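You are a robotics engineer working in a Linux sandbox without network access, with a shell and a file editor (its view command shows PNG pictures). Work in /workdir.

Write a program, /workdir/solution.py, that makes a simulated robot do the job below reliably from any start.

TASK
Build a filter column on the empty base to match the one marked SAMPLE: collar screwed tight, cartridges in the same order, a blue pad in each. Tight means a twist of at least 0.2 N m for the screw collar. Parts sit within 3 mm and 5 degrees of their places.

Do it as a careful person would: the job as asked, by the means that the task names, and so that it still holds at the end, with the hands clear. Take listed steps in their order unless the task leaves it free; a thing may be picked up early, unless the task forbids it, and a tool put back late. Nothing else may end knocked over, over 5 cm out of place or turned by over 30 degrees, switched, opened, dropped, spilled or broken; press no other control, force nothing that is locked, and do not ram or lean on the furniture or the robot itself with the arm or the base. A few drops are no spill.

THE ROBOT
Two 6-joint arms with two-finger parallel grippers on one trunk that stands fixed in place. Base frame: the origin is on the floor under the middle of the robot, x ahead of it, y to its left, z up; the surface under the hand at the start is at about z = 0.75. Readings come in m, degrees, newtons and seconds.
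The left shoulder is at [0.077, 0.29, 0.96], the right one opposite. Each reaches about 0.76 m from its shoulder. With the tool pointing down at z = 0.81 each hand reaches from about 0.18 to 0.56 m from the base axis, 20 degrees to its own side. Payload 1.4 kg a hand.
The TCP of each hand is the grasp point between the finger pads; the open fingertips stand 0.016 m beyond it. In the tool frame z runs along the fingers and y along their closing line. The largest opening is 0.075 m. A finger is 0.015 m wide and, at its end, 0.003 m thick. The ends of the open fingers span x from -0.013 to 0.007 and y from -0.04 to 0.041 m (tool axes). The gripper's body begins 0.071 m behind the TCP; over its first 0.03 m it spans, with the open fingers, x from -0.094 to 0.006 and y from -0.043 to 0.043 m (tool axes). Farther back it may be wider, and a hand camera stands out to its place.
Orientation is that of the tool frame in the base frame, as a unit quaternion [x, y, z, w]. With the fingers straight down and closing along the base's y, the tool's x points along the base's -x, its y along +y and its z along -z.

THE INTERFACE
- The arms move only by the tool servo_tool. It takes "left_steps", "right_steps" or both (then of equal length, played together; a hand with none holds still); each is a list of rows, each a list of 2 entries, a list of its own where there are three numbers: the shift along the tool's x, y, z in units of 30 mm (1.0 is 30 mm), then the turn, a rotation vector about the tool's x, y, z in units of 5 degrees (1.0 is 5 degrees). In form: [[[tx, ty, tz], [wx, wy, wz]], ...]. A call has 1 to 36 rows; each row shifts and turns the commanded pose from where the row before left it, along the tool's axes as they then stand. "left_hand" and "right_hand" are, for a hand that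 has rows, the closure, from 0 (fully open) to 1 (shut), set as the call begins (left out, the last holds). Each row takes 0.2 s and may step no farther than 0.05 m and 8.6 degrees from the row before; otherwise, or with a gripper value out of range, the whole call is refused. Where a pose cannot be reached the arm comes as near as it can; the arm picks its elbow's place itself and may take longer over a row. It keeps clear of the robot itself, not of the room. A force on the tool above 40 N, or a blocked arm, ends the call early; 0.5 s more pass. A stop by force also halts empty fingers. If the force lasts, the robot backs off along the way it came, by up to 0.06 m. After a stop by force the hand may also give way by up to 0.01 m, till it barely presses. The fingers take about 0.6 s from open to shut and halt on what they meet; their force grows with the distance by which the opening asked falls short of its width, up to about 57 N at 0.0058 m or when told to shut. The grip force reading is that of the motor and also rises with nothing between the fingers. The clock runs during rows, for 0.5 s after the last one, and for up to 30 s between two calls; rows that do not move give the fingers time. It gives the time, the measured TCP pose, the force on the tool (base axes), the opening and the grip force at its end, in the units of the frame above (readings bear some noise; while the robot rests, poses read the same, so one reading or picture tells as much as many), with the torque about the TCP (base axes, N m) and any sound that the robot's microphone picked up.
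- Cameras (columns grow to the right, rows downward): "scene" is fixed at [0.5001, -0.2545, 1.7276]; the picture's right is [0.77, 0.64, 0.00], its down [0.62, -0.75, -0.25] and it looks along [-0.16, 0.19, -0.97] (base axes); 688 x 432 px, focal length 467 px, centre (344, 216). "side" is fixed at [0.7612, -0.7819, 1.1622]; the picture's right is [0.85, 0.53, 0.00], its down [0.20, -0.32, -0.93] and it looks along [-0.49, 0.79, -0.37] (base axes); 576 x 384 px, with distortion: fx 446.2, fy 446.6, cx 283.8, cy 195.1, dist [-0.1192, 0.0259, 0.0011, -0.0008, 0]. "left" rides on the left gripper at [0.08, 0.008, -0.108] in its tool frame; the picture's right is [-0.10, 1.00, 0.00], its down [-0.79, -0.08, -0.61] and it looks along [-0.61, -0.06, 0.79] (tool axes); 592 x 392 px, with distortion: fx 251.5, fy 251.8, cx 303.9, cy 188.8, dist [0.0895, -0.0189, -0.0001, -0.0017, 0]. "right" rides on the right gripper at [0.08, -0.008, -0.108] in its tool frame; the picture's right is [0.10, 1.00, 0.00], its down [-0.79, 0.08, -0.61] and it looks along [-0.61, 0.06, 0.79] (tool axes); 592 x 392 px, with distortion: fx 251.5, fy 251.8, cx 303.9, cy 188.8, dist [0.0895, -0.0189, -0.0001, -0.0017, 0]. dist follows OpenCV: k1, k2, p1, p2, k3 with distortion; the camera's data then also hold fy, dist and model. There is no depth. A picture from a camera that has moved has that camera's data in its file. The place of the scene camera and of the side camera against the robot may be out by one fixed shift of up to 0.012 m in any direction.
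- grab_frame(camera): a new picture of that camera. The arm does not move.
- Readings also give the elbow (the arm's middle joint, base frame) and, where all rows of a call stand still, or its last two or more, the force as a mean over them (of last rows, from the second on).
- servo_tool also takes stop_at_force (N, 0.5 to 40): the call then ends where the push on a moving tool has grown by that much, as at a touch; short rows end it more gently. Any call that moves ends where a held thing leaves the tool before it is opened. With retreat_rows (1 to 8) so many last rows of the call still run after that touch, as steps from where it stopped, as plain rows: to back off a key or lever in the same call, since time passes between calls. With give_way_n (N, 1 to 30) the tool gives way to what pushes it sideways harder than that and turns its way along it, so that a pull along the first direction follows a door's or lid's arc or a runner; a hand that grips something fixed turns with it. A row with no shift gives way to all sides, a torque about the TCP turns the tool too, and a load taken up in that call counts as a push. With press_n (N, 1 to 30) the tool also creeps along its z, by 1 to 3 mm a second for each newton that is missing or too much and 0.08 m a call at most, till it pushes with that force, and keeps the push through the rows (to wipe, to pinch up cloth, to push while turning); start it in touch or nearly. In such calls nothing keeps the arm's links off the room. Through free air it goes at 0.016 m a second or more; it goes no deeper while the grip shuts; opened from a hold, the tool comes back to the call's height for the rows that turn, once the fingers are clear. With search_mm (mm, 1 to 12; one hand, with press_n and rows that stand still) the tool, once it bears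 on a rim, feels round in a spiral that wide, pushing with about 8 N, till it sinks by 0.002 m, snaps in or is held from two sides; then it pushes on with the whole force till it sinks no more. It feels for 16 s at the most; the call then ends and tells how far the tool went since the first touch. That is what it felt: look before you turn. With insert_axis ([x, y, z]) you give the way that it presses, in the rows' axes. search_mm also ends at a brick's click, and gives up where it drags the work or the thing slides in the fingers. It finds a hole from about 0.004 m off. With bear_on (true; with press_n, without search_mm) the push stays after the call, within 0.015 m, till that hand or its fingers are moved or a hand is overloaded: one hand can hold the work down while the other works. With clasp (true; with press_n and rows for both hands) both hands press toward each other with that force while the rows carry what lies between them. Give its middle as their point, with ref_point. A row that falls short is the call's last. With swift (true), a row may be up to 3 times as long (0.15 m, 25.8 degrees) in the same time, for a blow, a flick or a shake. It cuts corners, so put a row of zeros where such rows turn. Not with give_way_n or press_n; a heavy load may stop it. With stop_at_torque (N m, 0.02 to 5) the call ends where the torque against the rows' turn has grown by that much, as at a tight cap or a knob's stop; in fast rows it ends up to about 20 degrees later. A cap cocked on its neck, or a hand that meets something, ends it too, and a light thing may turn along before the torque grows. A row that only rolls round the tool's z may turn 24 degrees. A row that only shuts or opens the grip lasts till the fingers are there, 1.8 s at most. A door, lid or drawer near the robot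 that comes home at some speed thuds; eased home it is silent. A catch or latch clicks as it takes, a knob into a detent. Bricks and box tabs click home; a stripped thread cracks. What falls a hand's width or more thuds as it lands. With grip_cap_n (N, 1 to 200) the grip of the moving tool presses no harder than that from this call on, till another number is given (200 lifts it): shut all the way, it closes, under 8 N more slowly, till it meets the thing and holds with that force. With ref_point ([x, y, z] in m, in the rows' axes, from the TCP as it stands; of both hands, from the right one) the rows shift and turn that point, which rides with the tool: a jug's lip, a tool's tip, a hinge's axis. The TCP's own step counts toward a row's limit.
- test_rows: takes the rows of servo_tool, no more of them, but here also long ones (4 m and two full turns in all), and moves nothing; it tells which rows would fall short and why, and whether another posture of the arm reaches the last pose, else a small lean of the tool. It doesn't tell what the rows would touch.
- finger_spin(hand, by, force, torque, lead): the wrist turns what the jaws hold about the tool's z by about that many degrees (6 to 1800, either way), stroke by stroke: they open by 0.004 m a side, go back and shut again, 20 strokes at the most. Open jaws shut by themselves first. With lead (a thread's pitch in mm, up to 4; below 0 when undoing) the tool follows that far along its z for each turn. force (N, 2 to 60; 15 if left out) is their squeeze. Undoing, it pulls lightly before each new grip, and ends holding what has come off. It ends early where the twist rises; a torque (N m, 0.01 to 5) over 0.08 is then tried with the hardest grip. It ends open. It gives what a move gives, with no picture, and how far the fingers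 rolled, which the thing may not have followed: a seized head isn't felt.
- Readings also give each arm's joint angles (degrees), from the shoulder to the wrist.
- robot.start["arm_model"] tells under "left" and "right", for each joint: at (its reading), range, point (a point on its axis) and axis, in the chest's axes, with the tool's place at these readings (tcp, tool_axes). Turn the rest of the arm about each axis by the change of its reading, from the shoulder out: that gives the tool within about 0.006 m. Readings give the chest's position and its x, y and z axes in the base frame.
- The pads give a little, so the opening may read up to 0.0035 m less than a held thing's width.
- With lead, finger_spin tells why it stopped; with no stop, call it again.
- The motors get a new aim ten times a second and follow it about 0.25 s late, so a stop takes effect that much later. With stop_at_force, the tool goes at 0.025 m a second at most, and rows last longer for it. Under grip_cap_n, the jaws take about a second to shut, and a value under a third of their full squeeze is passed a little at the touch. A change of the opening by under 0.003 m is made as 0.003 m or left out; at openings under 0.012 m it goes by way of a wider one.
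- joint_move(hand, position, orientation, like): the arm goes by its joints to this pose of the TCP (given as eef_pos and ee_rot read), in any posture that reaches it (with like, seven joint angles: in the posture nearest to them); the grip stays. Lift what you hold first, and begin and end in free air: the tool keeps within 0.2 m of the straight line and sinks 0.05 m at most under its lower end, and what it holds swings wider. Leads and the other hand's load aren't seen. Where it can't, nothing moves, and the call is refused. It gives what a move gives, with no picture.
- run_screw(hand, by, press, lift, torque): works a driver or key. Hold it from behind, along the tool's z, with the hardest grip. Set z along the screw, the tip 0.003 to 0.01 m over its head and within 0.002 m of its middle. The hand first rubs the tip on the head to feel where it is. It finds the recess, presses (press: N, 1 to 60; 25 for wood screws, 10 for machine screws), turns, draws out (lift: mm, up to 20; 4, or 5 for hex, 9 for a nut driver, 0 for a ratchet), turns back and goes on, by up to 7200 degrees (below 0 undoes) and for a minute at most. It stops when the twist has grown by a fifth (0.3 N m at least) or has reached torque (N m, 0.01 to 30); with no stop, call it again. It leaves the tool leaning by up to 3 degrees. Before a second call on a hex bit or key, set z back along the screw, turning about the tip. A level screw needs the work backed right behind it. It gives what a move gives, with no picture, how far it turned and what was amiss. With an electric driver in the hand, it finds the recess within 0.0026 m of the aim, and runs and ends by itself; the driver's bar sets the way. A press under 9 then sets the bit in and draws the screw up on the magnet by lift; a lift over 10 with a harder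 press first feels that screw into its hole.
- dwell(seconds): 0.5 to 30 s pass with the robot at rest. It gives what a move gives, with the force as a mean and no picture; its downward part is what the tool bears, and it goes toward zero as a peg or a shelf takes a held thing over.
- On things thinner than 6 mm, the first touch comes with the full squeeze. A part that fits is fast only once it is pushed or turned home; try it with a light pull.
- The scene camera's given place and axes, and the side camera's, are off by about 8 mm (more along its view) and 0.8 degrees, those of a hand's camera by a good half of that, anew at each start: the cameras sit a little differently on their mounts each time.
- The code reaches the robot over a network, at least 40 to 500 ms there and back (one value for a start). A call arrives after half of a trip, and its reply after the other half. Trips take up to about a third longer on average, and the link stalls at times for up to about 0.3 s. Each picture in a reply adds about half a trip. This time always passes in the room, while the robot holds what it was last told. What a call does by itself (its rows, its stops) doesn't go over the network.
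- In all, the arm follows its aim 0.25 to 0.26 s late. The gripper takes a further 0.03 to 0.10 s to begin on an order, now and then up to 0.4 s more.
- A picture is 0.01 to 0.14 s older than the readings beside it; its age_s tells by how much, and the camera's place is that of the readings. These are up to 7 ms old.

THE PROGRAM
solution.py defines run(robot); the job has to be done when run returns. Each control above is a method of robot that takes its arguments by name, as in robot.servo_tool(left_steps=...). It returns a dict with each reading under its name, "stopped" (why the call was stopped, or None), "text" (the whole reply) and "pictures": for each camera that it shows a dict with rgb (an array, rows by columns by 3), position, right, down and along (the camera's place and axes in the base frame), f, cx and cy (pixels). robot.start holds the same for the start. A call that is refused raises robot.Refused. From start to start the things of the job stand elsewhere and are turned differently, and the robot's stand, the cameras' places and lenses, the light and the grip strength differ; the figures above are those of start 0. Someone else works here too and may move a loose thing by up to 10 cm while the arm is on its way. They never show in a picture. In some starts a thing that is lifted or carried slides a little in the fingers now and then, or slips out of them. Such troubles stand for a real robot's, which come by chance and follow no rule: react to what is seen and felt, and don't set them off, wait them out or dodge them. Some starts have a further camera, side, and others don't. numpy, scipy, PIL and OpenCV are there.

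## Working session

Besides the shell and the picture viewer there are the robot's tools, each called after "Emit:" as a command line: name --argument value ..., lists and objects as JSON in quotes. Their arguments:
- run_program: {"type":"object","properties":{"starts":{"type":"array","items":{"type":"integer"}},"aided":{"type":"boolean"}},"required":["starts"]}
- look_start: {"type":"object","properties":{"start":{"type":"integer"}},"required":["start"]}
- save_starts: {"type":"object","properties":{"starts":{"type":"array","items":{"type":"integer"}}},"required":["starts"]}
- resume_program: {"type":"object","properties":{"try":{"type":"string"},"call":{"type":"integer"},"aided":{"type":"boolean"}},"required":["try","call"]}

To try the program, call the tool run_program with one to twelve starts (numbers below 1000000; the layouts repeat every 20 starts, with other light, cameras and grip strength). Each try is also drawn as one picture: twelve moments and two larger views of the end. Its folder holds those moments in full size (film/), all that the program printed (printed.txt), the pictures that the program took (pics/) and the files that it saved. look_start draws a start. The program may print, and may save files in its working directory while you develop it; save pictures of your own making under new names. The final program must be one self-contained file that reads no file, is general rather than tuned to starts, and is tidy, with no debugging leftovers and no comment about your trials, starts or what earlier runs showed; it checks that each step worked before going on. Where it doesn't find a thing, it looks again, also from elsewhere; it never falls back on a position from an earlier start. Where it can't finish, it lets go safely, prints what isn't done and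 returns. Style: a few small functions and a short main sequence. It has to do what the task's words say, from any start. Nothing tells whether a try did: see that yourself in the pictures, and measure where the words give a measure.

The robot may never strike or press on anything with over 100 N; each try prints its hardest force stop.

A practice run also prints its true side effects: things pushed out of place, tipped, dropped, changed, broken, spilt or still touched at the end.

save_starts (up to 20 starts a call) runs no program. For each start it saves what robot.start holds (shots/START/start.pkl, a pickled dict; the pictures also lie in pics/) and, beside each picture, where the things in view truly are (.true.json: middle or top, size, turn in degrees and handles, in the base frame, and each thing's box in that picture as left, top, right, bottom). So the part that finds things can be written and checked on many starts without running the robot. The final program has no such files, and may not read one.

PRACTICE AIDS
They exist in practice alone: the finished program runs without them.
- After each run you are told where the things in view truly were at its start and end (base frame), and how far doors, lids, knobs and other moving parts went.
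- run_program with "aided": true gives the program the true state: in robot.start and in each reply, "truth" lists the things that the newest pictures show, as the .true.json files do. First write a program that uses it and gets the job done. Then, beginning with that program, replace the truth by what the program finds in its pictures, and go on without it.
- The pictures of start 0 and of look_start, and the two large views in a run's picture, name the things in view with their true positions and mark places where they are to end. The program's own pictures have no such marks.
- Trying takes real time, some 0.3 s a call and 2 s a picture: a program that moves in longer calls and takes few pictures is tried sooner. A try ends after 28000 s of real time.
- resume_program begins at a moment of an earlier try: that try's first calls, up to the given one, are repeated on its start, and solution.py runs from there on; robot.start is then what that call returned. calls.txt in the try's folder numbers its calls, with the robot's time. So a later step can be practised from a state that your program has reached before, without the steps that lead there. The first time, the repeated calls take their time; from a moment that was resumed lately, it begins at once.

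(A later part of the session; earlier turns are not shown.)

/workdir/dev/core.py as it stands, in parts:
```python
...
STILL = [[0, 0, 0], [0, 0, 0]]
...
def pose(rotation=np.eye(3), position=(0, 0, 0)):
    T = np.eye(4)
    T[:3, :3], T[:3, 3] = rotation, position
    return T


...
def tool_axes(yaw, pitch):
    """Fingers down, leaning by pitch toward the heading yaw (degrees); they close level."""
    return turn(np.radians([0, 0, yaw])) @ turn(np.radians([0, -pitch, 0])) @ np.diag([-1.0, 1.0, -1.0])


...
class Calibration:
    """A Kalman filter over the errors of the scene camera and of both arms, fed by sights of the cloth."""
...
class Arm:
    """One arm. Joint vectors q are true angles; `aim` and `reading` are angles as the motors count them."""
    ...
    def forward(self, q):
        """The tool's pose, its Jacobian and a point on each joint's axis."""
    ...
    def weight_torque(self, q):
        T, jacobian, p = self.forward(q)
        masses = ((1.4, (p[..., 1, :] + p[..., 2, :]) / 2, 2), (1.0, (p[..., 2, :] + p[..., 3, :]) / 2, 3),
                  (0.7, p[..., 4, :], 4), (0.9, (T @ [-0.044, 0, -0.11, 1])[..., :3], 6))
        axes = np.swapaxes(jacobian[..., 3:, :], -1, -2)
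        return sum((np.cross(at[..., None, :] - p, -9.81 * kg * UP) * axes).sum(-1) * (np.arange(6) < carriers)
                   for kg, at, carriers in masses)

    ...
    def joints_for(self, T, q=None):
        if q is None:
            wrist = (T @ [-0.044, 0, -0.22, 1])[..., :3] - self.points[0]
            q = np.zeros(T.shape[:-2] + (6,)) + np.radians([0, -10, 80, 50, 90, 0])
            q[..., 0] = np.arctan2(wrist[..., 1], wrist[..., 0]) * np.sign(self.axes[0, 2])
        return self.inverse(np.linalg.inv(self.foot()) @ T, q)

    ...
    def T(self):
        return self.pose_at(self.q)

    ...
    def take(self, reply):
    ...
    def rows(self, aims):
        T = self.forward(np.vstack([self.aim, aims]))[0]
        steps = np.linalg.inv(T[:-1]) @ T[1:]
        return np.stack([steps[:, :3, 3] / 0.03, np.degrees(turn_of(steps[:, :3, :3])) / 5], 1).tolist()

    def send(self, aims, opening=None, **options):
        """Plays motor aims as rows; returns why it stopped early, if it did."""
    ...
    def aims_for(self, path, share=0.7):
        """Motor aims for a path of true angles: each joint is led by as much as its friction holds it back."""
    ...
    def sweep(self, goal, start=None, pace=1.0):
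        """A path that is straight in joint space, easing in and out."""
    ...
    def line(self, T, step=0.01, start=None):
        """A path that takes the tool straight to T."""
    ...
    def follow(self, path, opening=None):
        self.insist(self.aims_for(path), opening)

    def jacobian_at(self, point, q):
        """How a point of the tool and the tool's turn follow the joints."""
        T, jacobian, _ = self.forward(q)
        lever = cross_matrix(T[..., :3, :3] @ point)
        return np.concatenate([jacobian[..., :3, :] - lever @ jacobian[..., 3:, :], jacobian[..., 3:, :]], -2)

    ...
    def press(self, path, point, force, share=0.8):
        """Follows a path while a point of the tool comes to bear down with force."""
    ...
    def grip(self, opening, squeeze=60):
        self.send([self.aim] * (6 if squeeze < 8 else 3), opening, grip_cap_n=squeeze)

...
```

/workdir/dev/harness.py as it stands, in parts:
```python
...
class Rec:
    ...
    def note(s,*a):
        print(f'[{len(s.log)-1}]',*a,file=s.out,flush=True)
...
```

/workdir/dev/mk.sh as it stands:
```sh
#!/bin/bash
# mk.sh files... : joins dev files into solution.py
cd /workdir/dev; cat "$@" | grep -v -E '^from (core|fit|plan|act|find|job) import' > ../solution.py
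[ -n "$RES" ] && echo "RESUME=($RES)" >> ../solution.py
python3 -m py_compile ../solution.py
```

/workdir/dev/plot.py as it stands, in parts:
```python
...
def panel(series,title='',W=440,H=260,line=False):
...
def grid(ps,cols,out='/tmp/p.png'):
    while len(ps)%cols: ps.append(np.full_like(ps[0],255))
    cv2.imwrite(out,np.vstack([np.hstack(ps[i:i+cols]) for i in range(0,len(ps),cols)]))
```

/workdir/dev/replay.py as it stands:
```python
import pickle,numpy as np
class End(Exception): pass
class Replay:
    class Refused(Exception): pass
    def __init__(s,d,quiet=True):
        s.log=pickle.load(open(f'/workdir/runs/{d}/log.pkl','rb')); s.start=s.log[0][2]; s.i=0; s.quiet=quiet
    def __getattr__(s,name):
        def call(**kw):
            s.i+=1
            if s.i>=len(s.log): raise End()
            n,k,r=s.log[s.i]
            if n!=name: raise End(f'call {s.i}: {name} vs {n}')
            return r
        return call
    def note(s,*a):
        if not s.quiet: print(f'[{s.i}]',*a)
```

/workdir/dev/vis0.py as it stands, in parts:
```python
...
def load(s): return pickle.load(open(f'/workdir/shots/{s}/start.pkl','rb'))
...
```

```bash
cd /workdir/dev; cat > an9.py <<'E'
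from core import *
from replay import Replay
import pickle,sys
np.set_printoptions(precision=2,suppress=True,linewidth=200)
r=sys.argv[1]; M=[m for m in pickle.load(open(f'/workdir/runs/{r}/moves.pkl','rb')) if m['hand']=='right']; R=Replay(r); L=R.log
arm=Arm(R,'right',Calibration())
tq=np.array([m['J'].T@np.r_[L[m['i']][2]['right_contact_force'],L[m['i']][2]['right_torque']] for m in M])
lag=np.degrees([m['aims'][-1]-m['r'] for m in M]); tau=np.array([m['tau'] for m in M]); I=np.array([m['i'] for m in M])
for j in range(6):
    p=np.polyfit(lag[:,j],tq[:,j],1); print(j,p,p[0]*57.3,'rms deg',(tq[:,j]-np.polyval(p,lag[:,j])).std()/abs(p[0]))
K=np.array([80,80,80,10,10,10.])
res=lag+np.degrees(tq/K)
for k in list(range(0,len(M),11)): m=M[k]; print(I[k],m['who'][1][:6],np.degrees(m['r'][1:4]).round(),'lag',lag[k,1:4],'tq',-np.degrees(tq[k]/K)[1:4],'cart',(m['J']@np.radians(res[k]))*np.r_[[1000]*3,[57.3]*3])
E
python3 an9.py 017_start0
```

```text
0 [-0.46  0.02] -26.170697733299253 rms deg 0.7099803392334475
1 [-0.94  0.13] -53.8017067751395 rms deg 2.2646450601307646
2 [-1.33 -1.44] -76.06014366698774 rms deg 1.4990595750957538
3 [ 0.25 -0.12] 14.05355955469688 rms deg 7.240950550644813
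4 [-0. -0.] -0.10928760745309155 rms deg 69.43249386835647
5 [-0.16  0.02] -9.228796457560119 rms deg 0.7932723794684382
1 follow [-10. 125.  46.] lag [-0.81  1.06 -1.36] tq [0.46 1.61 7.91] cart [34.47 25.05 14.43  6.28 -9.25  0.78]
32 follow [ 22. 128.  14.] lag [ 1.06  0.88 -1.6 ] tq [0.75 0.73 1.69] cart [ 8.56  8.49 -0.14  2.03 -2.12  0.98]
47 lift [65. 39. 67.] lag [ 2.1   0.87 -0.43] tq [ -0.24  -1.94 -19.53] cart [-94.29 -35.56 -38.44  -8.79  23.12  -1.88]
59 kick [66. 37. 65.] lag [ 0.74  0.98 -0.62] tq [ -1.23  -2.08 -16.39] cart [-77.34 -37.04 -39.7   -8.51  19.34  -2.05]
71 kick [66. 38. 64.] lag [ 1.37 -0.19 -0.02] tq [1.31 0.98 3.41] cart [15.31 13.73  6.91  2.7  -3.83  0.83]
84 kick [65. 39. 64.] lag [ 1.14 -0.88  0.65] tq [ 2.36  2.6  15.24] cart [ 75.73  28.96  34.47   7.16 -18.27   1.31]
96 kick [67. 36. 66.] lag [ 1.42 -0.32 -0.18] tq [ 0.2  -0.4  -5.85] cart [-28.61  -4.14 -13.67  -1.63   7.05  -0.01]
108 lift [67. 38. 65.] lag [ 2.8  -0.67  0.33] tq [2.14 1.2  1.94] cart [14.63  0.67  3.3  -0.01 -3.23  0.31]
119 press [62. 46. 57.] lag [ 2.71 -0.53  1.54] tq [  0.39  -0.84 -10.07] cart [-48.56 -30.11 -28.23  -7.34  12.28  -1.01]
131 lift [65. 42. 61.] lag [ 1.86 -0.12 -0.02] tq [1.01 0.66 1.56] cart [ 6.08  6.15 -3.17  1.09 -1.19  0.42]
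142 tighte [65. 42. 61.] lag [ 1.41 -0.71  0.61] tq [ -0.85  -1.57 -11.85] cart [-57.14 -27.78 -29.95  -6.95  14.21   1.19]
154 press [62. 48. 55.] lag [0.91 0.62 2.12] tq [ 1.9   2.03 10.48] cart [ 41.67  16.38  20.65   3.92 -10.06  -1.63]
166 press [64. 45. 58.] lag [0.82 0.92 0.07] tq [ 3.04  3.39 19.08] cart [ 92.98  33.35  41.14   8.05 -22.5    0.1 ]
178 kick [65. 43. 60.] lag [ 1.83 -0.07  0.15] tq [ 0.68  0.29 -0.53] cart [-4.09 -1.42 -9.   -0.24  1.49  0.12]
189 tighte [65. 44. 60.] lag [ 2.2  -2.05  1.15] tq [1.01 0.97 4.73] cart [24.64  9.09  5.44  2.26 -5.   -0.67]
201 press [64. 46. 58.] lag [8.46 1.47 3.41] tq [ 6.08  2.2  -7.64] cart [-44.96 -21.86 -22.79  -6.13  11.14  -0.26]
213 press [61. 51. 53.] lag [7.01 1.78 4.95] tq [ 7.26  4.88 12.46] cart [ 44.64  17.54  21.24   4.15 -10.06  -1.79]
225 press [62. 49. 55.] lag [6.85 2.05 3.12] tq [ 7.51  4.98 12.51] cart [ 54.8   14.44  24.57   3.35 -12.73  -0.67]
239 follow [  8. 136.  16.] lag [ 1.33  0.31 -1.32] tq [0.57 0.42 0.03] cart [ 5.9   7.78 -2.09  1.64 -0.99  0.9 ]
253 follow [49. 56. 52.] lag [ 2.44 -3.66 -0.  ] tq [ -2.08  -3.38 -21.41] cart [-85.57 -37.8  -61.76 -10.83  23.27   0.42]
268 follow [51. 61. 46.] lag [ 1.99 -2.84  2.  ] tq [-0.27 -0.88 -6.3 ] cart [-27.11 -11.59 -18.19  -3.27   7.97   0.37]
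282 lift [52. 63. 44.] lag [3.05 0.01 0.02] tq [3.71 2.87 8.93] cart [ 48.05  21.43  30.73   5.22 -11.29  -0.28]
296 kick [42. 96. 19.] lag [ 1.27 -0.1   0.34] tq [0.76 0.71 2.28] cart [ 8.73  7.88  2.04  1.6  -1.59 -0.11]
311 lift [47. 65. 45.] lag [ 1.35 -0.26  0.31] tq [ 3.    3.23 14.33] cart [ 68.14  37.62  49.26   8.76 -17.1    0.33]
325 lift [ 28. 120.  10.] lag [ 1.12 -0.17  0.02] tq [0.99 0.76 1.67] cart [10.4   9.17  4.8   1.72 -1.94  0.31]
340 let_go [51. 56. 52.] lag [ 0.14 -0.86  0.19] tq [ 1.2   2.19 14.08] cart [ 66.43  31.12  39.08   7.54 -16.35  -0.29]
354 take [ 35. 114.   4.] lag [ 1.1  -0.05  0.17] tq [1.49 1.02 2.64] cart [16.77  9.23 11.01  2.21 -3.27 -0.24]
369 lift [41. 68. 44.] lag [ 2.06 -0.23  0.37] tq [ 3.09  3.17 13.06] cart [ 59.82  31.54  46.75   7.55 -15.37   0.33]
383 kick [ 37. 103.  11.] lag [ 1.08 -0.03  0.28] tq [0.59 0.32 0.48] cart [ 0.57  5.04 -1.83  0.78  0.11  0.58]
398 lift [45. 58. 51.] lag [2.63 0.01 0.06] tq [3.36 2.66 8.28] cart [ 41.56  17.    32.47   4.5  -10.71  -0.26]
411 follow [47. 47. 60.] lag [ 1.64 -3.22  2.42] tq [ -1.7   -2.73 -18.36] cart [-76.42 -33.08 -55.73  -9.8   21.5    0.15]
425 take [56. 74. 24.] lag [ 1.73 -0.08  0.56] tq [1.93 1.24 3.14] cart [14.83 12.69 12.6   3.04 -2.84 -0.63]
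441 follow [  7. 120.  40.] lag [-0.75 -0.26 -0.36] tq [0.14 1.18 6.96] cart [39.69 11.63 14.34  3.68 -9.16 -0.4 ]
470 follow [ 18. 106.  63.] lag [ 1.27 -1.86  1.12] tq [-0.48 -1.41 -7.39] cart [-34.48 -13.82  -5.52  -4.08   9.28   0.63]
483 take [ 24. 130.  15.] lag [ 1.2  -0.37  0.29] tq [0.98 0.76 1.41] cart [11.64  4.4   3.72  0.51 -2.02  0.05]
501 follow [72. 43. 31.] lag [ 1.67 -1.85 -1.06] tq [ -1.79  -2.99 -20.81] cart [-27.69 -89.82 -80.84 -23.53   8.57   0.04]
517 follow [-11. 125.  49.] lag [-0.63  0.39 -0.52] tq [0.43 1.45 7.03] cart [ 25.91 -27.48  15.14  -7.29  -6.35  -0.09]
```

```bash
cd /workdir/dev; cat > e13.py <<'E'
def experiment(robot):
    a=Arm(robot,'right',Calibration()); out=[]
    for yaw,pitch,p in ((20,20,[.55,-.15,.93]),(0,20,[.35,-.25,.93])):
        a.follow(a.sweep(a.joints_for(pose(tool_axes(yaw,pitch),p))[0])); c=a.reading.copy(); rec=[]
        pat=np.radians([.3,-.7,1,-.7,.4,.4])
        for x in np.r_[0:5:.5,5:-6:-.5,-6:5:.5,5:0:-1]:
            t=c+x*pat; a.send([(a.aim+t)/2,t]); rec.append(np.degrees(np.r_[a.aim-c,a.reading-c]))
        for n in (6,6,6,6,2,2,12,12):
            x=-6 if x>0 else 5; a.send(np.linspace(a.aim,c+x*pat,n+1)[1:]); rec.append(np.degrees(np.r_[a.aim-c,a.reading-c]))
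        out.append((np.degrees(c),a.weight_torque(c),np.array(rec)))
    pickle.dump(out,open('out.pkl','wb'))
E
./mk.sh core.py harness.py e13.py; cat plot.py
```

```text
import numpy as np, cv2
COL=[(200,60,0),(0,0,220),(0,150,0),(160,0,160),(0,150,200),(90,90,90),(0,0,0)]
def panel(series,title='',W=440,H=260,line=False):
    im=np.full((H,W,3),255,np.uint8)
    xs=np.concatenate([np.asarray(s[0],float) for s in series]); ys=np.concatenate([np.asarray(s[1],float) for s in series])
    x0,x1,y0,y1=np.nanmin(xs),np.nanmax(xs),np.nanmin(ys),np.nanmax(ys)
    f=lambda x,y:(int(45+(x-x0)/(x1-x0+1e-12)*(W-55)),int(H-20-(y-y0)/(y1-y0+1e-12)*(H-40)))
    for y in np.linspace(y0,y1,5):
        cv2.line(im,f(x0,y),f(x1,y),(225,225,225)); cv2.putText(im,f'{y:.3g}',(0,f(x0,y)[1]+4),0,.38,(0,0,0))
    for x in np.linspace(x0,x1,5): cv2.putText(im,f'{x:.3g}',(f(x,y0)[0]-14,H-4),0,.38,(0,0,0))
    if y0<0<y1: cv2.line(im,f(x0,0),f(x1,0),(150,150,150))
    for k,(x,y) in enumerate(series):
        pts=[f(a,b) for a,b in zip(x,y) if np.isfinite(b)]
        for i,p in enumerate(pts):
            cv2.circle(im,p,2,COL[k%7],-1)
            if line and i: cv2.line(im,pts[i-1],p,COL[k%7])
    cv2.putText(im,title,(50,12),0,.45,(0,0,0)); return im
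def grid(ps,cols,out='/tmp/p.png'):
    while len(ps)%cols: ps.append(np.full_like(ps[0],255))
    cv2.imwrite(out,np.vstack([np.hstack(ps[i:i+cols]) for i in range(0,len(ps),cols)]))
```

Emit:
run_program --starts '[0,25,47]'

```text
start 0: the program ran to its end; ended at 155 s after 136 calls; force stops 0; side effects: none; picture: runs/018_start0/film.png
truly, at the start (base frame, m): column base middle [0.541, -0.086, 0.778], turned 68.0 degrees; quartz cartridge middle [0.351, -0.353, 0.772], turned 175.0 degrees; strainer pad middle [0.42, -0.079, 0.754], turned -40.0 degrees; carbon cartridge middle [0.406, -0.158, 0.772], turned -71.0 degrees; strainer pad middle [0.397, 0.012, 0.754], turned -170.0 degrees; porcelain cartridge middle [0.5, -0.211, 0.772], turned 151.0 degrees; strainer pad middle [0.362, 0.249, 0.754], turned -1.0 degrees; granite cartridge middle [0.38, -0.257, 0.772], turned 110.0 degrees; strainer pad middle [0.391, 0.125, 0.754], turned 50.0 degrees; filling hopper middle [0.316, 0.109, 0.769], turned -104.0 degrees; dust cover middle [0.437, -0.379, 0.762], turned 11.0 degrees; screw collar middle [0.322, -0.116, 0.761], turned -96.0 degrees; sample column middle [0.482, 0.254, 0.88], turned -116.0 degrees
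truly, at the end (base frame, m): column base middle [0.541, -0.086, 0.778], turned 68.0 degrees; quartz cartridge middle [0.351, -0.353, 0.772], turned 175.0 degrees; strainer pad middle [0.42, -0.079, 0.754], turned -40.0 degrees; carbon cartridge middle [0.406, -0.158, 0.772], turned -71.0 degrees; strainer pad middle [0.397, 0.012, 0.754], turned -170.0 degrees; porcelain cartridge middle [0.5, -0.211, 0.772], turned 151.0 degrees; strainer pad middle [0.362, 0.249, 0.754], turned -1.0 degrees; granite cartridge middle [0.38, -0.257, 0.772], turned 110.0 degrees; strainer pad middle [0.391, 0.125, 0.754], turned 50.0 degrees; filling hopper middle [0.316, 0.109, 0.769], turned -104.0 degrees; dust cover middle [0.437, -0.379, 0.762], turned 11.0 degrees; screw collar middle [0.322, -0.116, 0.761], turned -96.0 degrees; sample column middle [0.482, 0.254, 0.88], turned -116.0 degrees; porcelain sand sachet middle [0.625, -0.34, 0.758]; jar lid middle [0.665, -0.418, 0.805], turned -90.0 degrees; collecting jar middle [0.665, -0.418, 0.778], turned -90.0 degrees

start 25: the program ran to its end; ended at 159 s after 136 calls; force stops 0; side effects: none; picture: runs/018_start25/film.png
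truly, at the start (base frame, m): column base middle [0.484, -0.029, 0.778], turned 66.0 degrees; quartz cartridge middle [0.417, -0.22, 0.772], turned -121.0 degrees; strainer pad middle [0.449, 0.127, 0.754], turned 142.0 degrees; carbon cartridge middle [0.396, -0.15, 0.772], turned 175.0 degrees; strainer pad middle [0.366, 0.13, 0.754], turned 121.0 degrees; porcelain cartridge middle [0.479, -0.326, 0.772], turned 33.0 degrees; strainer pad middle [0.57, 0.104, 0.754], turned -117.0 degrees; granite cartridge middle [0.507, -0.182, 0.772], turned -142.0 degrees; strainer pad middle [0.435, 0.266, 0.754], turned -38.0 degrees; filling hopper middle [0.36, -0.029, 0.769], turned 89.0 degrees; dust cover middle [0.587, -0.224, 0.762], turned 107.0 degrees; screw collar middle [0.366, 0.047, 0.761], turned -86.0 degrees; sample column middle [0.545, 0.205, 0.88], turned -90.0 degrees
truly, at the end (base frame, m): column base middle [0.484, -0.029, 0.778], turned 66.0 degrees; quartz cartridge middle [0.417, -0.22, 0.772], turned -121.0 degrees; strainer pad middle [0.449, 0.127, 0.754], turned 142.0 degrees; carbon cartridge middle [0.396, -0.15, 0.772], turned 175.0 degrees; strainer pad middle [0.366, 0.13, 0.754], turned 121.0 degrees; porcelain cartridge middle [0.479, -0.326, 0.772], turned 33.0 degrees; strainer pad middle [0.57, 0.104, 0.754], turned -117.0 degrees; granite cartridge middle [0.507, -0.182, 0.772], turned -142.0 degrees; strainer pad middle [0.435, 0.266, 0.754], turned -38.0 degrees; filling hopper middle [0.36, -0.029, 0.769], turned 89.0 degrees; dust cover middle [0.587, -0.224, 0.762], turned 107.0 degrees; screw collar middle [0.366, 0.047, 0.761], turned -86.0 degrees; sample column middle [0.545, 0.205, 0.88], turned -90.0 degrees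; porcelain sand sachet middle [0.675, -0.34, 0.758]; jar lid middle [0.715, -0.418, 0.805], turned -90.0 degrees; collecting jar middle [0.715, -0.418, 0.778], turned -90.0 degrees

start 47: the program ran to its end; ended at 163 s after 136 calls; force stops 0; side effects: none; picture: runs/018_start47/film.png
truly, at the start (base frame, m): column base middle [0.527, -0.135, 0.778], turned -167.0 degrees; quartz cartridge middle [0.423, -0.24, 0.772], turned -174.0 degrees; strainer pad middle [0.4, 0.001, 0.754], turned 75.0 degrees; carbon cartridge middle [0.365, -0.331, 0.772], turned 15.0 degrees; strainer pad middle [0.645, 0.042, 0.754], turned -161.0 degrees; porcelain cartridge middle [0.507, -0.243, 0.772], turned -173.0 degrees; strainer pad middle [0.38, 0.201, 0.754], turned -139.0 degrees; granite cartridge middle [0.406, -0.442, 0.772], turned -75.0 degrees; strainer pad middle [0.384, 0.118, 0.754], turned -98.0 degrees; filling hopper middle [0.537, 0.001, 0.769], turned -4.0 degrees; dust cover middle [0.458, -0.337, 0.762], turned 22.0 degrees; screw collar middle [0.396, -0.137, 0.761], turned -45.0 degrees; sample column middle [0.545, 0.105, 0.88], turned -90.0 degrees
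truly, at the end (base frame, m): column base middle [0.527, -0.135, 0.778], turned -167.0 degrees; quartz cartridge middle [0.423, -0.24, 0.772], turned -174.0 degrees; strainer pad middle [0.4, 0.001, 0.754], turned 75.0 degrees; carbon cartridge middle [0.365, -0.331, 0.772], turned 15.0 degrees; strainer pad middle [0.645, 0.042, 0.754], turned -161.0 degrees; porcelain cartridge middle [0.507, -0.243, 0.772], turned -173.0 degrees; strainer pad middle [0.38, 0.201, 0.754], turned -139.0 degrees; granite cartridge middle [0.406, -0.442, 0.772], turned -75.0 degrees; strainer pad middle [0.384, 0.118, 0.754], turned -98.0 degrees; filling hopper middle [0.537, 0.001, 0.769], turned -4.0 degrees; dust cover middle [0.458, -0.337, 0.762], turned 22.0 degrees; screw collar middle [0.396, -0.137, 0.761], turned -45.0 degrees; sample column middle [0.545, 0.105, 0.88], turned -90.0 degrees; porcelain sand sachet middle [0.675, -0.44, 0.758]; small bag middle [0.75, -0.317, 0.753], turned -94.0 degrees
truly, parts that move: lamp button slides from 0 (shut) to 3 (open) mm: -0 at the start, -0 to -0 on the way, -0 at the end
```

```bash
cd /workdir/dev; python3 - <<'E'
from plot import *
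import pickle
np.set_printoptions(precision=2,suppress=True,linewidth=200)
ps=[]
for s in (0,25,47):
    O=pickle.load(open(f'../runs/018_start{s}/out.pkl','rb'))
    print(s,O[0][0],O[0][1][1:4],O[1][0],O[1][1][1:4])
    for j in (1,2,3):
        ps.append(panel([(np.arange(len(r)),r[:,j]-r[:,6+j]) for c,t,r in O],f'start {s} joint {j} lag',line=True))
grid(ps,3)
E
```

```text
0 [16.87 49.79 44.29 66.57 88.93 -2.49] [12.45  5.93  0.81] [ 10.79  -3.88 119.34  44.46  93.91   9.83] [5.33 5.91 0.82]
25 [17.03 49.91 44.02 66.43 89.12 -2.32] [12.47  5.93  0.81] [ 10.41  -3.49 119.21  44.41  93.49   9.31] [5.38 5.9  0.82]
47 [17.23 49.3  45.27 65.66 89.08 -2.5 ] [12.42  5.95  0.82] [ 10.5   -3.15 118.12  44.8   93.59   9.39] [5.46 5.93 0.83]
```

View /tmp/p.png

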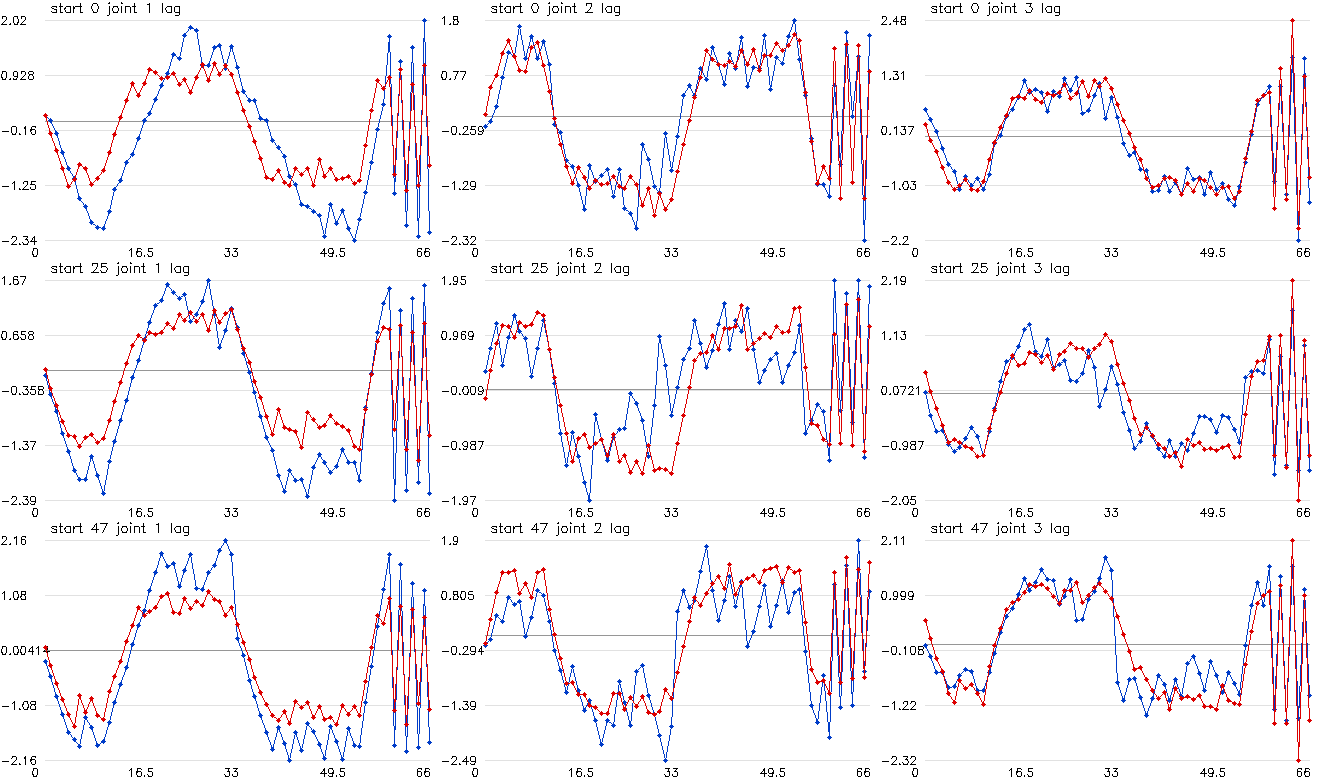

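```bash
cd /workdir/dev; cat > an10.py <<'E'
from core import *
from replay import Replay
import pickle,sys
np.set_printoptions(precision=1,suppress=True,linewidth=200)
r=sys.argv[1]; M=pickle.load(open(f'/workdir/runs/{r}/moves.pkl','rb')); R=Replay(r); arm=Arm(R,'right',Calibration())
for m in M:
    if m['hand']=='left': print('L',end=''); continue
    if 'follow' not in m['who'][:2] or len(m['aims'])<4: continue
    A=m['aims']; sg=np.sign(A[-1]-A[-3]); ok=(sg*np.degrees(m['r']-m['r0'])>1.5)&(sg*np.degrees(A[-1]-A[max(0,len(A)-8)])>1.5)
    if not ok[1:4].all(): continue
    res=np.degrees(A[-1]-m['r'])-sg*np.array([.3,.55+.095*m['tau'][1],1.25,1.05,.72,.72])
    Jw=arm.jacobian_at(np.array([-.044,0,-.186]),m['r']); e=Jw[:3,1:3]@np.radians(res[1:3])*1000
    print(m['i'],m['who'][2][:4],np.degrees(m['r'][2]).round(),res[1:4],'wrist xyz',e,'pitch %.1f'%res[1:4].sum(),end=' | ' if m['i']%2 else '\n')
E
python3 an10.py 017_start0; grep -c . ../runs/017_start0/calls.txt; sed -n '44,46p' ../runs/017_start0/calls.txt | cut -c1-200; python3 - <<'E'
import pickle,collections,re
L=pickle.load(open('/workdir/runs/017_start0/log.pkl','rb'))
c=collections.Counter()
for i,l in enumerate(L):
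    for x in l[2]['text'].split('\n'):
        if not re.match(r'(t|left_|right_|chest|right joints|left joints|taken)',x): c[re.sub(r'[\d.]+','#',x)[:160]]+=1
print(c.most_common(12))
E
```

```text
1 surv 125.0 [ 0.2 -0.2 -0.3] wrist xyz [0.6 0.5 0.3] pitch -0.3 | LL6 move 106.0 [-0.1 -0.3 -0. ] wrist xyz [ 0.2 -0.   1.5] pitch -0.3
16 move 120.0 [ 0.2 -0.4 -0. ] wrist xyz [1.5 0.5 0.8] pitch -0.2
LLLLL41 take 125.0 [-0.   0.3 -0.2] wrist xyz [-1.  -0.6 -1. ] pitch 0.1 | 43 move 34.0 [ 1.5 -2.2  1.4] wrist xyz [ 3.1  1.3 -2.5] pitch 0.6 | 235 move 125.0 [ 0.7 -1.   0. ] wrist xyz [ 4.  -0.4  1. ] pitch -0.2 | 239 move 136.0 [ 0.2 -0.9 -0.3] wrist xyz [ 3.6 -0.6  2.5] pitch -1.0 | 241 take 139.0 [ 0.  -1.2 -0. ] wrist xyz [ 5.2 -0.9  3.7] pitch -1.2 | 251 take 137.0 [ 0.5 -0.8  0.6] wrist xyz [ 3.4 -0.7  1.2] pitch 0.3 | 255 inse 61.0 [ 0.3 -2.1  0.7] wrist xyz [3.3 1.5 7.7] pitch -1.2 | 292 move 96.0 [-0.2 -1.4  0.5] wrist xyz [3.3 3.  6.8] pitch -1.0
316 move 106.0 [ 0.5 -1.3  0.6] wrist xyz [3.8 1.7 3. ] pitch -0.2
318 move 117.0 [-0.1 -1.3  0.5] wrist xyz [4.2 1.7 5.8] pitch -0.9
329 take 118.0 [ 0.3 -0.7  0.7] wrist xyz [2.6 1.  1.1] pitch 0.3 | 343 move 98.0 [ 0.7 -2.   0.8] wrist xyz [5.3 3.5 4. ] pitch -0.6 | 390 take 102.0 [ 0.2 -1.   0.6] wrist xyz [3.4 0.7 2.7] pitch -0.2
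415 move 70.0 [-0.6 -0.2 -0.2] wrist xyz [0.3 0.4 5.6] pitch -1.0 | 441 move 120.0 [ 0.4 -1.5  0.7] wrist xyz [4.7 0.9 4.4] pitch -0.4 | 443 move 45.0 [ 1.  -3.3  1.4] wrist xyz [3.7 0.6 7.3] pitch -0.9 | 445 move 89.0 [ 0.7 -2.1  0.1] wrist xyz [ 5.8 -0.3  3.8] pitch -1.3 | 447 park 126.0 [ 0.8 -1.5  0.4] wrist xyz [ 2.9 -3.7  3.9] pitch -0.3 | 449 move 106.0 [ 0.1 -0.9  0.3] wrist xyz [ 1.8 -0.   3.6] pitch -0.6 | 459 move 121.0 [ 0.4 -1.5  0.6] wrist xyz [4.7 1.5 4.1] pitch -0.4 | 461 park 126.0 [ 0.7 -1.4  0.1] wrist xyz [ 2.7 -3.3  3.7] pitch -0.5 | LLLL470 move 106.0 [-0.  -0.6  0.1] wrist xyz [1.5 0.4 2.5] pitch -0.5
485 take 128.0 [ 0.4 -0.8  0.4] wrist xyz [3.  0.9 1. ] pitch 0.0 | 499 move 44.0 [-0.2 -0.7  0. ] wrist xyz [0.5 1.1 5.5] pitch -0.9 | 509 take 42.0 [-0.  -0.7  0.9] wrist xyz [0.5 0.9 3.8] pitch 0.2 | 526
44 118.8 s grab_frame
45 122.8 s servo_tool
46 122.9 s grab_frame
[]
```

```bash
cd /workdir/dev; cat > e14.py <<'E'
def centre(a,tag):
    c=np.radians([15,0,115,45,90,0]); a.follow(a.sweep(c)); pat=np.radians([2,-4,5,-4,3,3]); l=[]
    for s in (1,-1,1):
        a.send(np.linspace(a.aim,c+s*pat,7)[1:]); l.append(np.degrees(a.aim-a.reading))
    note(tag,(l[1]+l[2])/2,a.reply['t'])
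def experiment(robot):
    a=Arm(robot,'right',Calibration()); centre(a,'first')
    r=robot.test_rows(right_steps=[STILL]); note(r)
    for e in (36,32,28,24,20,15):
        q=np.radians([15,45,e,70,90,0]); p=a.aims_for(a.sweep(q)); note(e,robot.test_rows(right_steps=a.rows(p))['text'][:300]); a.send(p); note(np.degrees(a.aim-a.reading),a.reply['text'][:60].split('\n')[0]); centre(a,e)
    T=a.forward(a.aim)[0]; r=robot.joint_move(hand='right',position=T[:3,3].tolist(),orientation=Rotation.from_matrix(T[:3,:3]).as_quat().tolist()); a.take(r); note(r['t'],np.degrees(a.aim-a.reading),r['text'][:200]); centre(a,'synced')
E
./mk.sh core.py harness.py e14.py
```

```text
(no output)
```

Emit:
run_program --starts '[0]'

```text
start 0: the program ran to its end; ended at 94 s after 46 calls; force stops 0; side effects: none; picture: runs/019_start0/film.png
truly, at the start (base frame, m): column base middle [0.541, -0.086, 0.778], turned 68.0 degrees; quartz cartridge middle [0.351, -0.353, 0.772], turned 175.0 degrees; strainer pad middle [0.42, -0.079, 0.754], turned -40.0 degrees; carbon cartridge middle [0.406, -0.158, 0.772], turned -71.0 degrees; strainer pad middle [0.397, 0.012, 0.754], turned -170.0 degrees; porcelain cartridge middle [0.5, -0.211, 0.772], turned 151.0 degrees; strainer pad middle [0.362, 0.249, 0.754], turned -1.0 degrees; granite cartridge middle [0.38, -0.257, 0.772], turned 110.0 degrees; strainer pad middle [0.391, 0.125, 0.754], turned 50.0 degrees; filling hopper middle [0.316, 0.109, 0.769], turned -104.0 degrees; dust cover middle [0.437, -0.379, 0.762], turned 11.0 degrees; screw collar middle [0.322, -0.116, 0.761], turned -96.0 degrees; sample column middle [0.482, 0.254, 0.88], turned -116.0 degrees
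truly, at the end (base frame, m): column base middle [0.541, -0.086, 0.778], turned 68.0 degrees; quartz cartridge middle [0.351, -0.353, 0.772], turned 175.0 degrees; strainer pad middle [0.42, -0.079, 0.754], turned -40.0 degrees; carbon cartridge middle [0.406, -0.158, 0.772], turned -71.0 degrees; strainer pad middle [0.397, 0.012, 0.754], turned -170.0 degrees; porcelain cartridge middle [0.5, -0.211, 0.772], turned 151.0 degrees; strainer pad middle [0.362, 0.249, 0.754], turned -1.0 degrees; granite cartridge middle [0.38, -0.257, 0.772], turned 110.0 degrees; strainer pad middle [0.391, 0.125, 0.754], turned 50.0 degrees; filling hopper middle [0.316, 0.109, 0.769], turned -104.0 degrees; dust cover middle [0.437, -0.379, 0.762], turned 11.0 degrees; screw collar middle [0.322, -0.116, 0.761], turned -96.0 degrees; sample column middle [0.482, 0.254, 0.88], turned -116.0 degrees; porcelain sand sachet middle [0.625, -0.34, 0.758]; small bag middle [0.7, -0.217, 0.753], turned -94.0 degrees; jar lid middle [0.665, -0.418, 0.805], turned -90.0 degrees
truly, parts that move: lamp head turns from 0 (shut) to 45 (open) degrees: -0 at the start, -0 to -0 on the way, -0 at the end
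```

```bash
cd /workdir/runs; cat $(ls -d 0*_start0 | tail -1)/notes.txt | cut -c1-400
```

```text
[4] first [-0.06  0.06 -0.32  0.11 -0.07  0.02] 7.9
[5] {'stopped': None, 'text': 'every row is in reach', 'every row is in reach': '', 'pictures': {}}
[6] 36 every row is in reach
[7] [-0.27  1.61 -2.16  1.46 -0.69 -0.61] t: 11.4
[11] 36 [-0.03 -0.27  0.1  -0.13 -0.01 -0.05] 20.2
[12] 32 every row is in reach
[13] [-0.18  0.81  2.03  0.25 -0.37 -0.4 ] t: 23.7
[17] 32 [ 0.03 -0.15 -0.11  0.08  0.05  0.02] 32.7
[18] 28 every row is in reach
[19] [-0.29  1.81 -0.09  1.42 -0.41 -0.45] t: 36.4
[23] 28 [-0.02 -0.36  0.41 -0.31  0.08 -0.11] 45.4
[24] 24 every row is in reach
[25] [-0.42 -0.76  1.56 -1.21 -0.59 -0.59] t: 49.2
[29] 24 [-0.08 -0.04 -0.1  -0.13  0.04 -0.05] 58.4
[30] 20 every row is in reach
[31] [-0.33  0.03  1.65 -0.53 -0.57 -0.55] t: 62.7
[35] 20 [-0.06 -0.1   0.05 -0.36  0.18  0.19] 72.3
[36] 15 every row is in reach
[37] [-0.48  1.92 -2.27  2.06 -0.66 -0.53] t: 76.8
[41] 15 [-0.13 -0.09  0.13 -0.28  0.01 -0.02] 86.4
[42] 87.2 [ 0.26 -0.98  1.11 -1.13  0.78  0.46] t: 87.2
left_eef_pos: [0.3026, 0.1366, 0.9699]
left_ee_rot: [0.006, 1.0, -0.006, 0.0]
left_contact_force: [-0.4, 0.9, -0.2]
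left_torque: [0.02, 0.01, 0.0]
left_finger_gap: 0.075
left_finger_force: 0.0
[46] synced [ 0.03  0.03 -0.23 -0.02  0.04  0.1 ] 93.6
[46] cpu 0
```

```bash
cd /workdir/dev; python3 - <<'E'
import pickle,collections,re,numpy as np
L=pickle.load(open('/workdir/runs/017_start0/log.pkl','rb'))
print([(i,l[2]['stopped']) for i,l in enumerate(L) if l[2].get('stopped')])
c=collections.defaultdict(list)
for i,l in enumerate(L):
    for k in l[2]: c[k].append(i)
print({k:(len(v),v[:8]) for k,v in c.items() if len(v)<300})
np.set_printoptions(precision=1,suppress=True,linewidth=200)
M=pickle.load(open('/workdir/runs/017_start0/moves.pkl','rb'))
for m in M:
    if 44<m['i']<236 and m['who'][1] in ('follow',): print(m['i'],np.degrees(m['aims'][-1]-m['r'])[1:4],np.degrees(m['r']-m['r0'])[1:4],np.degrees(m['r'][2]).round())
E
```

```text
[]
{'arm_model': (1, [0]), "left joints allow a turn about the tool's z of": (12, [3, 4, 19, 21, 23, 25, 27, 462]), 'taken': (113, [5, 7, 9, 11, 13, 15, 17, 20]), 'left_mean force': (31, [39, 123, 132, 142, 149, 159, 164, 174]), 'right_mean force': (31, [39, 123, 132, 142, 149, 159, 164, 174])}
45 [ 2.3  0.8 -0.9] [ 1.8  6.1 -3.9] 40.0
48 [-1.4 -0.4 -1.2] [ 0.3 -1.8 -0.3] 37.0
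66 [-1.6 -1.3  0.8] [-0.3  0.4  0.5] 37.0
75 [-1.4 -1.9  1.7] [-0.2  0.1  0.5] 38.0
79 [-1.9 -0.3  0.2] [ 0.1 -0.9  0.8] 36.0
86 [ 0.3 -0.2  0.3] [ 1.  -3.1  2.8] 35.0
100 [ 1.3 -1.5  2.2] [ 0.7 -1.6  1.1] 37.0
124 [ 2.1 -2.4  1.8] [-1.  -0.7  1. ] 41.0
143 [ 2.1 -2.5  1.9] [-0.8 -1.8  1.8] 40.0
160 [ 2.7 -3.7  2.3] [-1.  -0.8  1.4] 41.0
175 [ 2.7 -3.8  2.4] [-0.7 -1.6  2.3] 41.0
190 [ 2.7 -3.5  2.1] [-0.6 -2.5  2.7] 41.0
205 [ 3.2 -5.2  3.2] [-1.3 -1.2  1.9] 43.0
219 [ 3.2 -4.5  2.9] [-1.1 -2.1  2. ] 42.0
233 [ 1.  -5.2  3. ] [ 0.6 -8.3  9.6] 38.0
235 [-0.4  0.3 -1. ] [-62.8  87.2 -26.6] 125.0
```

```bash
cd /workdir/dev; cat > e15.py <<'E'
def centre(a,tag):
    c=np.radians([35,0,105,45,90,0]); a.follow(a.sweep(c)); pat=np.radians([2,-4,5,-4,3,3]); l=[]
    for s in (1,-1,1):
        a.send(np.linspace(a.aim,c+s*pat,7)[1:]); l.append(np.degrees(a.aim-a.reading))
    note(tag,(l[1]+l[2])/2,a.reply['t'])
def experiment(robot):
    a=Arm(robot,'right',Calibration()); l=Arm(robot,'left',a.calibration); l.follow(l.sweep(np.radians([-50,-10,125,45,90,0]))); centre(a,'first')
    at=lambda y,z:pose(tool_axes(y,25),[.5,.04,z]); pt=np.zeros(3)
    a.follow(a.sweep(a.joints_for(at(60,.93))[0]))
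    for k in range(4):
        for y in (50,40,30,20,10): a.press(a.joints_for(np.array([at(v,.93) for v in np.linspace(y+10,y,4)[1:]]),a.q)[0],pt,0)
        a.follow(a.joints_for(np.array([at(v,.93) for v in np.linspace(10,60,12)]),a.q)[0])
    centre(a,'free strokes')
    for k in range(4): a.grip(0,50); a.grip(.075)
    centre(a,'grips')
    a.follow(a.sweep(a.joints_for(at(40,.86))[0]),0.02); a.follow(a.line(at(40,.77)))
    for k in range(4): a.press([a.q]*4,pt,18); a.press([a.q]*4,pt,18); note(a.reply['right_contact_force']); a.press([a.q]*4,pt,0)
    a.follow(a.line(at(40,.86))); centre(a,'presses')
E
./mk.sh core.py harness.py e15.py
```

```text
(no output)
```

Emit:
run_program --starts '[0]'

```text
start 0: the program ran to its end; ended at 26 s after 13 calls; force stops 0; side effects: none; picture: runs/020_start0/film.png
truly, at the start (base frame, m): column base middle [0.541, -0.086, 0.778], turned 68.0 degrees; quartz cartridge middle [0.351, -0.353, 0.772], turned 175.0 degrees; strainer pad middle [0.42, -0.079, 0.754], turned -40.0 degrees; carbon cartridge middle [0.406, -0.158, 0.772], turned -71.0 degrees; strainer pad middle [0.397, 0.012, 0.754], turned -170.0 degrees; porcelain cartridge middle [0.5, -0.211, 0.772], turned 151.0 degrees; strainer pad middle [0.362, 0.249, 0.754], turned -1.0 degrees; granite cartridge middle [0.38, -0.257, 0.772], turned 110.0 degrees; strainer pad middle [0.391, 0.125, 0.754], turned 50.0 degrees; filling hopper middle [0.316, 0.109, 0.769], turned -104.0 degrees; dust cover middle [0.437, -0.379, 0.762], turned 11.0 degrees; screw collar middle [0.322, -0.116, 0.761], turned -96.0 degrees; sample column middle [0.482, 0.254, 0.88], turned -116.0 degrees
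truly, at the end (base frame, m): column base middle [0.541, -0.086, 0.778], turned 68.0 degrees; quartz cartridge middle [0.351, -0.353, 0.772], turned 175.0 degrees; strainer pad middle [0.42, -0.079, 0.754], turned -40.0 degrees; carbon cartridge middle [0.406, -0.158, 0.772], turned -71.0 degrees; strainer pad middle [0.397, 0.012, 0.754], turned -170.0 degrees; porcelain cartridge middle [0.5, -0.211, 0.772], turned 151.0 degrees; strainer pad middle [0.362, 0.249, 0.754], turned -1.0 degrees; granite cartridge middle [0.38, -0.257, 0.772], turned 110.0 degrees; strainer pad middle [0.391, 0.125, 0.754], turned 50.0 degrees; filling hopper middle [0.316, 0.109, 0.769], turned -104.0 degrees; dust cover middle [0.437, -0.379, 0.762], turned 11.0 degrees; screw collar middle [0.322, -0.116, 0.761], turned -96.0 degrees; sample column middle [0.482, 0.254, 0.88], turned -116.0 degrees; lamp button middle [0.745, 0.085, 0.776], slid to -0.0 (shut 0.0, open 0.003); desk lamp middle [0.776, 0.017, 1.045], turned -107.0 degrees; notebook middle [0.68, 0.28, 0.756], turned -86.0 degrees
truly, parts that move: lamp button slides from 0 (shut) to 3 (open) mm: -0 at the start, -0 to -0 on the way, -0 at the end
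FAILED Refused('row 2 steps farther than a row can; nothing moved')
```

```bash
cd /workdir/runs; cat $(ls -d 0*_start0 | tail -1)/notes.txt | cut -c1-400
```

```text
[5] first [-0.04 -0.01 -0.36  0.14  0.04 -0.15] 12.8
[12]                     ~~~~~~~^^^^^^^^^^^^^^^^^^^^^^^^^^^^^^^^^^^^^^^^^^^^^^^^^^^^^^^^^^^^^^^^^^^^^^^^^^^^^^^^^^^^
  File "solution.py", line 516, in press
    self.insist(aims + strain)
    ~~~~~~~~~~~^^^^^^^^^^^^^^^
  File "solution.py", line 416, in insist
    stopped = self.send(aims, opening, **options)
  File "solution.py", line 408, in send
    self.take(self.robot.servo_tool(**{self.name + "_steps": self.rows(part)}, **options))
              ~~~~~~~~~~~~~~~~~~~~~^^^^^^^^^^^^^^^^^^^^^^^^^^^^^^^^^^^^^^^^^^^^^^^^^^^^^^
  File "solution.py", line 546, in call
    else: r=getattr(s.robot,name)(**kw)
            ~~~~~~~~~~~~~~~~~~~~~^^^^^^
           ~~~~~~~~~~~~^^
Refused: row 2 steps farther than a row can; nothing moved

[12] cpu 0
```

```bash
cd /workdir/dev; python3 - <<'E'
def sub(f,a,b):
    s=open(f).read(); assert s.count(a)>=1,(f,a); open(f,'w').write(s.replace(a,b,1))
sub('e15.py','at=lambda y,z:pose(tool_axes(y,25),[.5,.04,z])','at=lambda y,z:pose(tool_axes(y,25),[.52,-.1,z])')
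sub('e15.py',"    a.follow(a.sweep(a.joints_for(at(40,.86))","    at=lambda y,z:pose(tool_axes(y,30),[.475,.01,z])\n    a.follow(a.sweep(a.joints_for(at(40,.86))")
E
./mk.sh core.py harness.py e15.py
```

```text
(no output)
```

Emit:
run_program --starts '[0]'

```text
start 0: the program ran to its end; ended at 117 s after 65 calls; force stops 0; side effects: none; picture: runs/021_start0/film.png
truly, at the start (base frame, m): column base middle [0.541, -0.086, 0.778], turned 68.0 degrees; quartz cartridge middle [0.351, -0.353, 0.772], turned 175.0 degrees; strainer pad middle [0.42, -0.079, 0.754], turned -40.0 degrees; carbon cartridge middle [0.406, -0.158, 0.772], turned -71.0 degrees; strainer pad middle [0.397, 0.012, 0.754], turned -170.0 degrees; porcelain cartridge middle [0.5, -0.211, 0.772], turned 151.0 degrees; strainer pad middle [0.362, 0.249, 0.754], turned -1.0 degrees; granite cartridge middle [0.38, -0.257, 0.772], turned 110.0 degrees; strainer pad middle [0.391, 0.125, 0.754], turned 50.0 degrees; filling hopper middle [0.316, 0.109, 0.769], turned -104.0 degrees; dust cover middle [0.437, -0.379, 0.762], turned 11.0 degrees; screw collar middle [0.322, -0.116, 0.761], turned -96.0 degrees; sample column middle [0.482, 0.254, 0.88], turned -116.0 degrees
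truly, at the end (base frame, m): column base middle [0.541, -0.086, 0.778], turned 68.0 degrees; quartz cartridge middle [0.351, -0.353, 0.772], turned 175.0 degrees; strainer pad middle [0.42, -0.079, 0.754], turned -40.0 degrees; carbon cartridge middle [0.406, -0.158, 0.772], turned -71.0 degrees; strainer pad middle [0.397, 0.012, 0.754], turned -170.0 degrees; porcelain cartridge middle [0.5, -0.211, 0.772], turned 151.0 degrees; strainer pad middle [0.362, 0.249, 0.754], turned -1.0 degrees; granite cartridge middle [0.38, -0.257, 0.772], turned 110.0 degrees; strainer pad middle [0.391, 0.125, 0.754], turned 50.0 degrees; filling hopper middle [0.316, 0.109, 0.769], turned -104.0 degrees; dust cover middle [0.437, -0.379, 0.762], turned 11.0 degrees; screw collar middle [0.322, -0.116, 0.761], turned -96.0 degrees; sample column middle [0.482, 0.254, 0.88], turned -116.0 degrees; porcelain sand sachet middle [0.625, -0.34, 0.758]
truly, parts that move: lamp button slides from 0 (shut) to 3 (open) mm: -0 at the start, -0 to -0 on the way, -0 at the end
```

```bash
cd /workdir/runs; cat $(ls -d 0*_start0 | tail -1)/notes.txt | cut -c1-200 | head -20
```

```text
[5] first [-0.04 -0.01 -0.36  0.14  0.04 -0.15] 12.8
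[34] free strokes [ 0.13  0.04 -0.43  0.29  0.07 -0.21] 59.5
[46] grips [ 0.03 -0.04 -0.51  0.39  0.06 -0.25] 84.2
[50] [-2.6, -2.1, 21.8]
[53] [-0.6, -0.7, 21.0]
[56] [-2.4, -1.8, 21.3]
[59] [-0.6, -0.8, 21.0]
[65] presses [-0.01 -0.21 -0.47  0.38  0.03 -0.19] 117.1
[65] cpu 1
```

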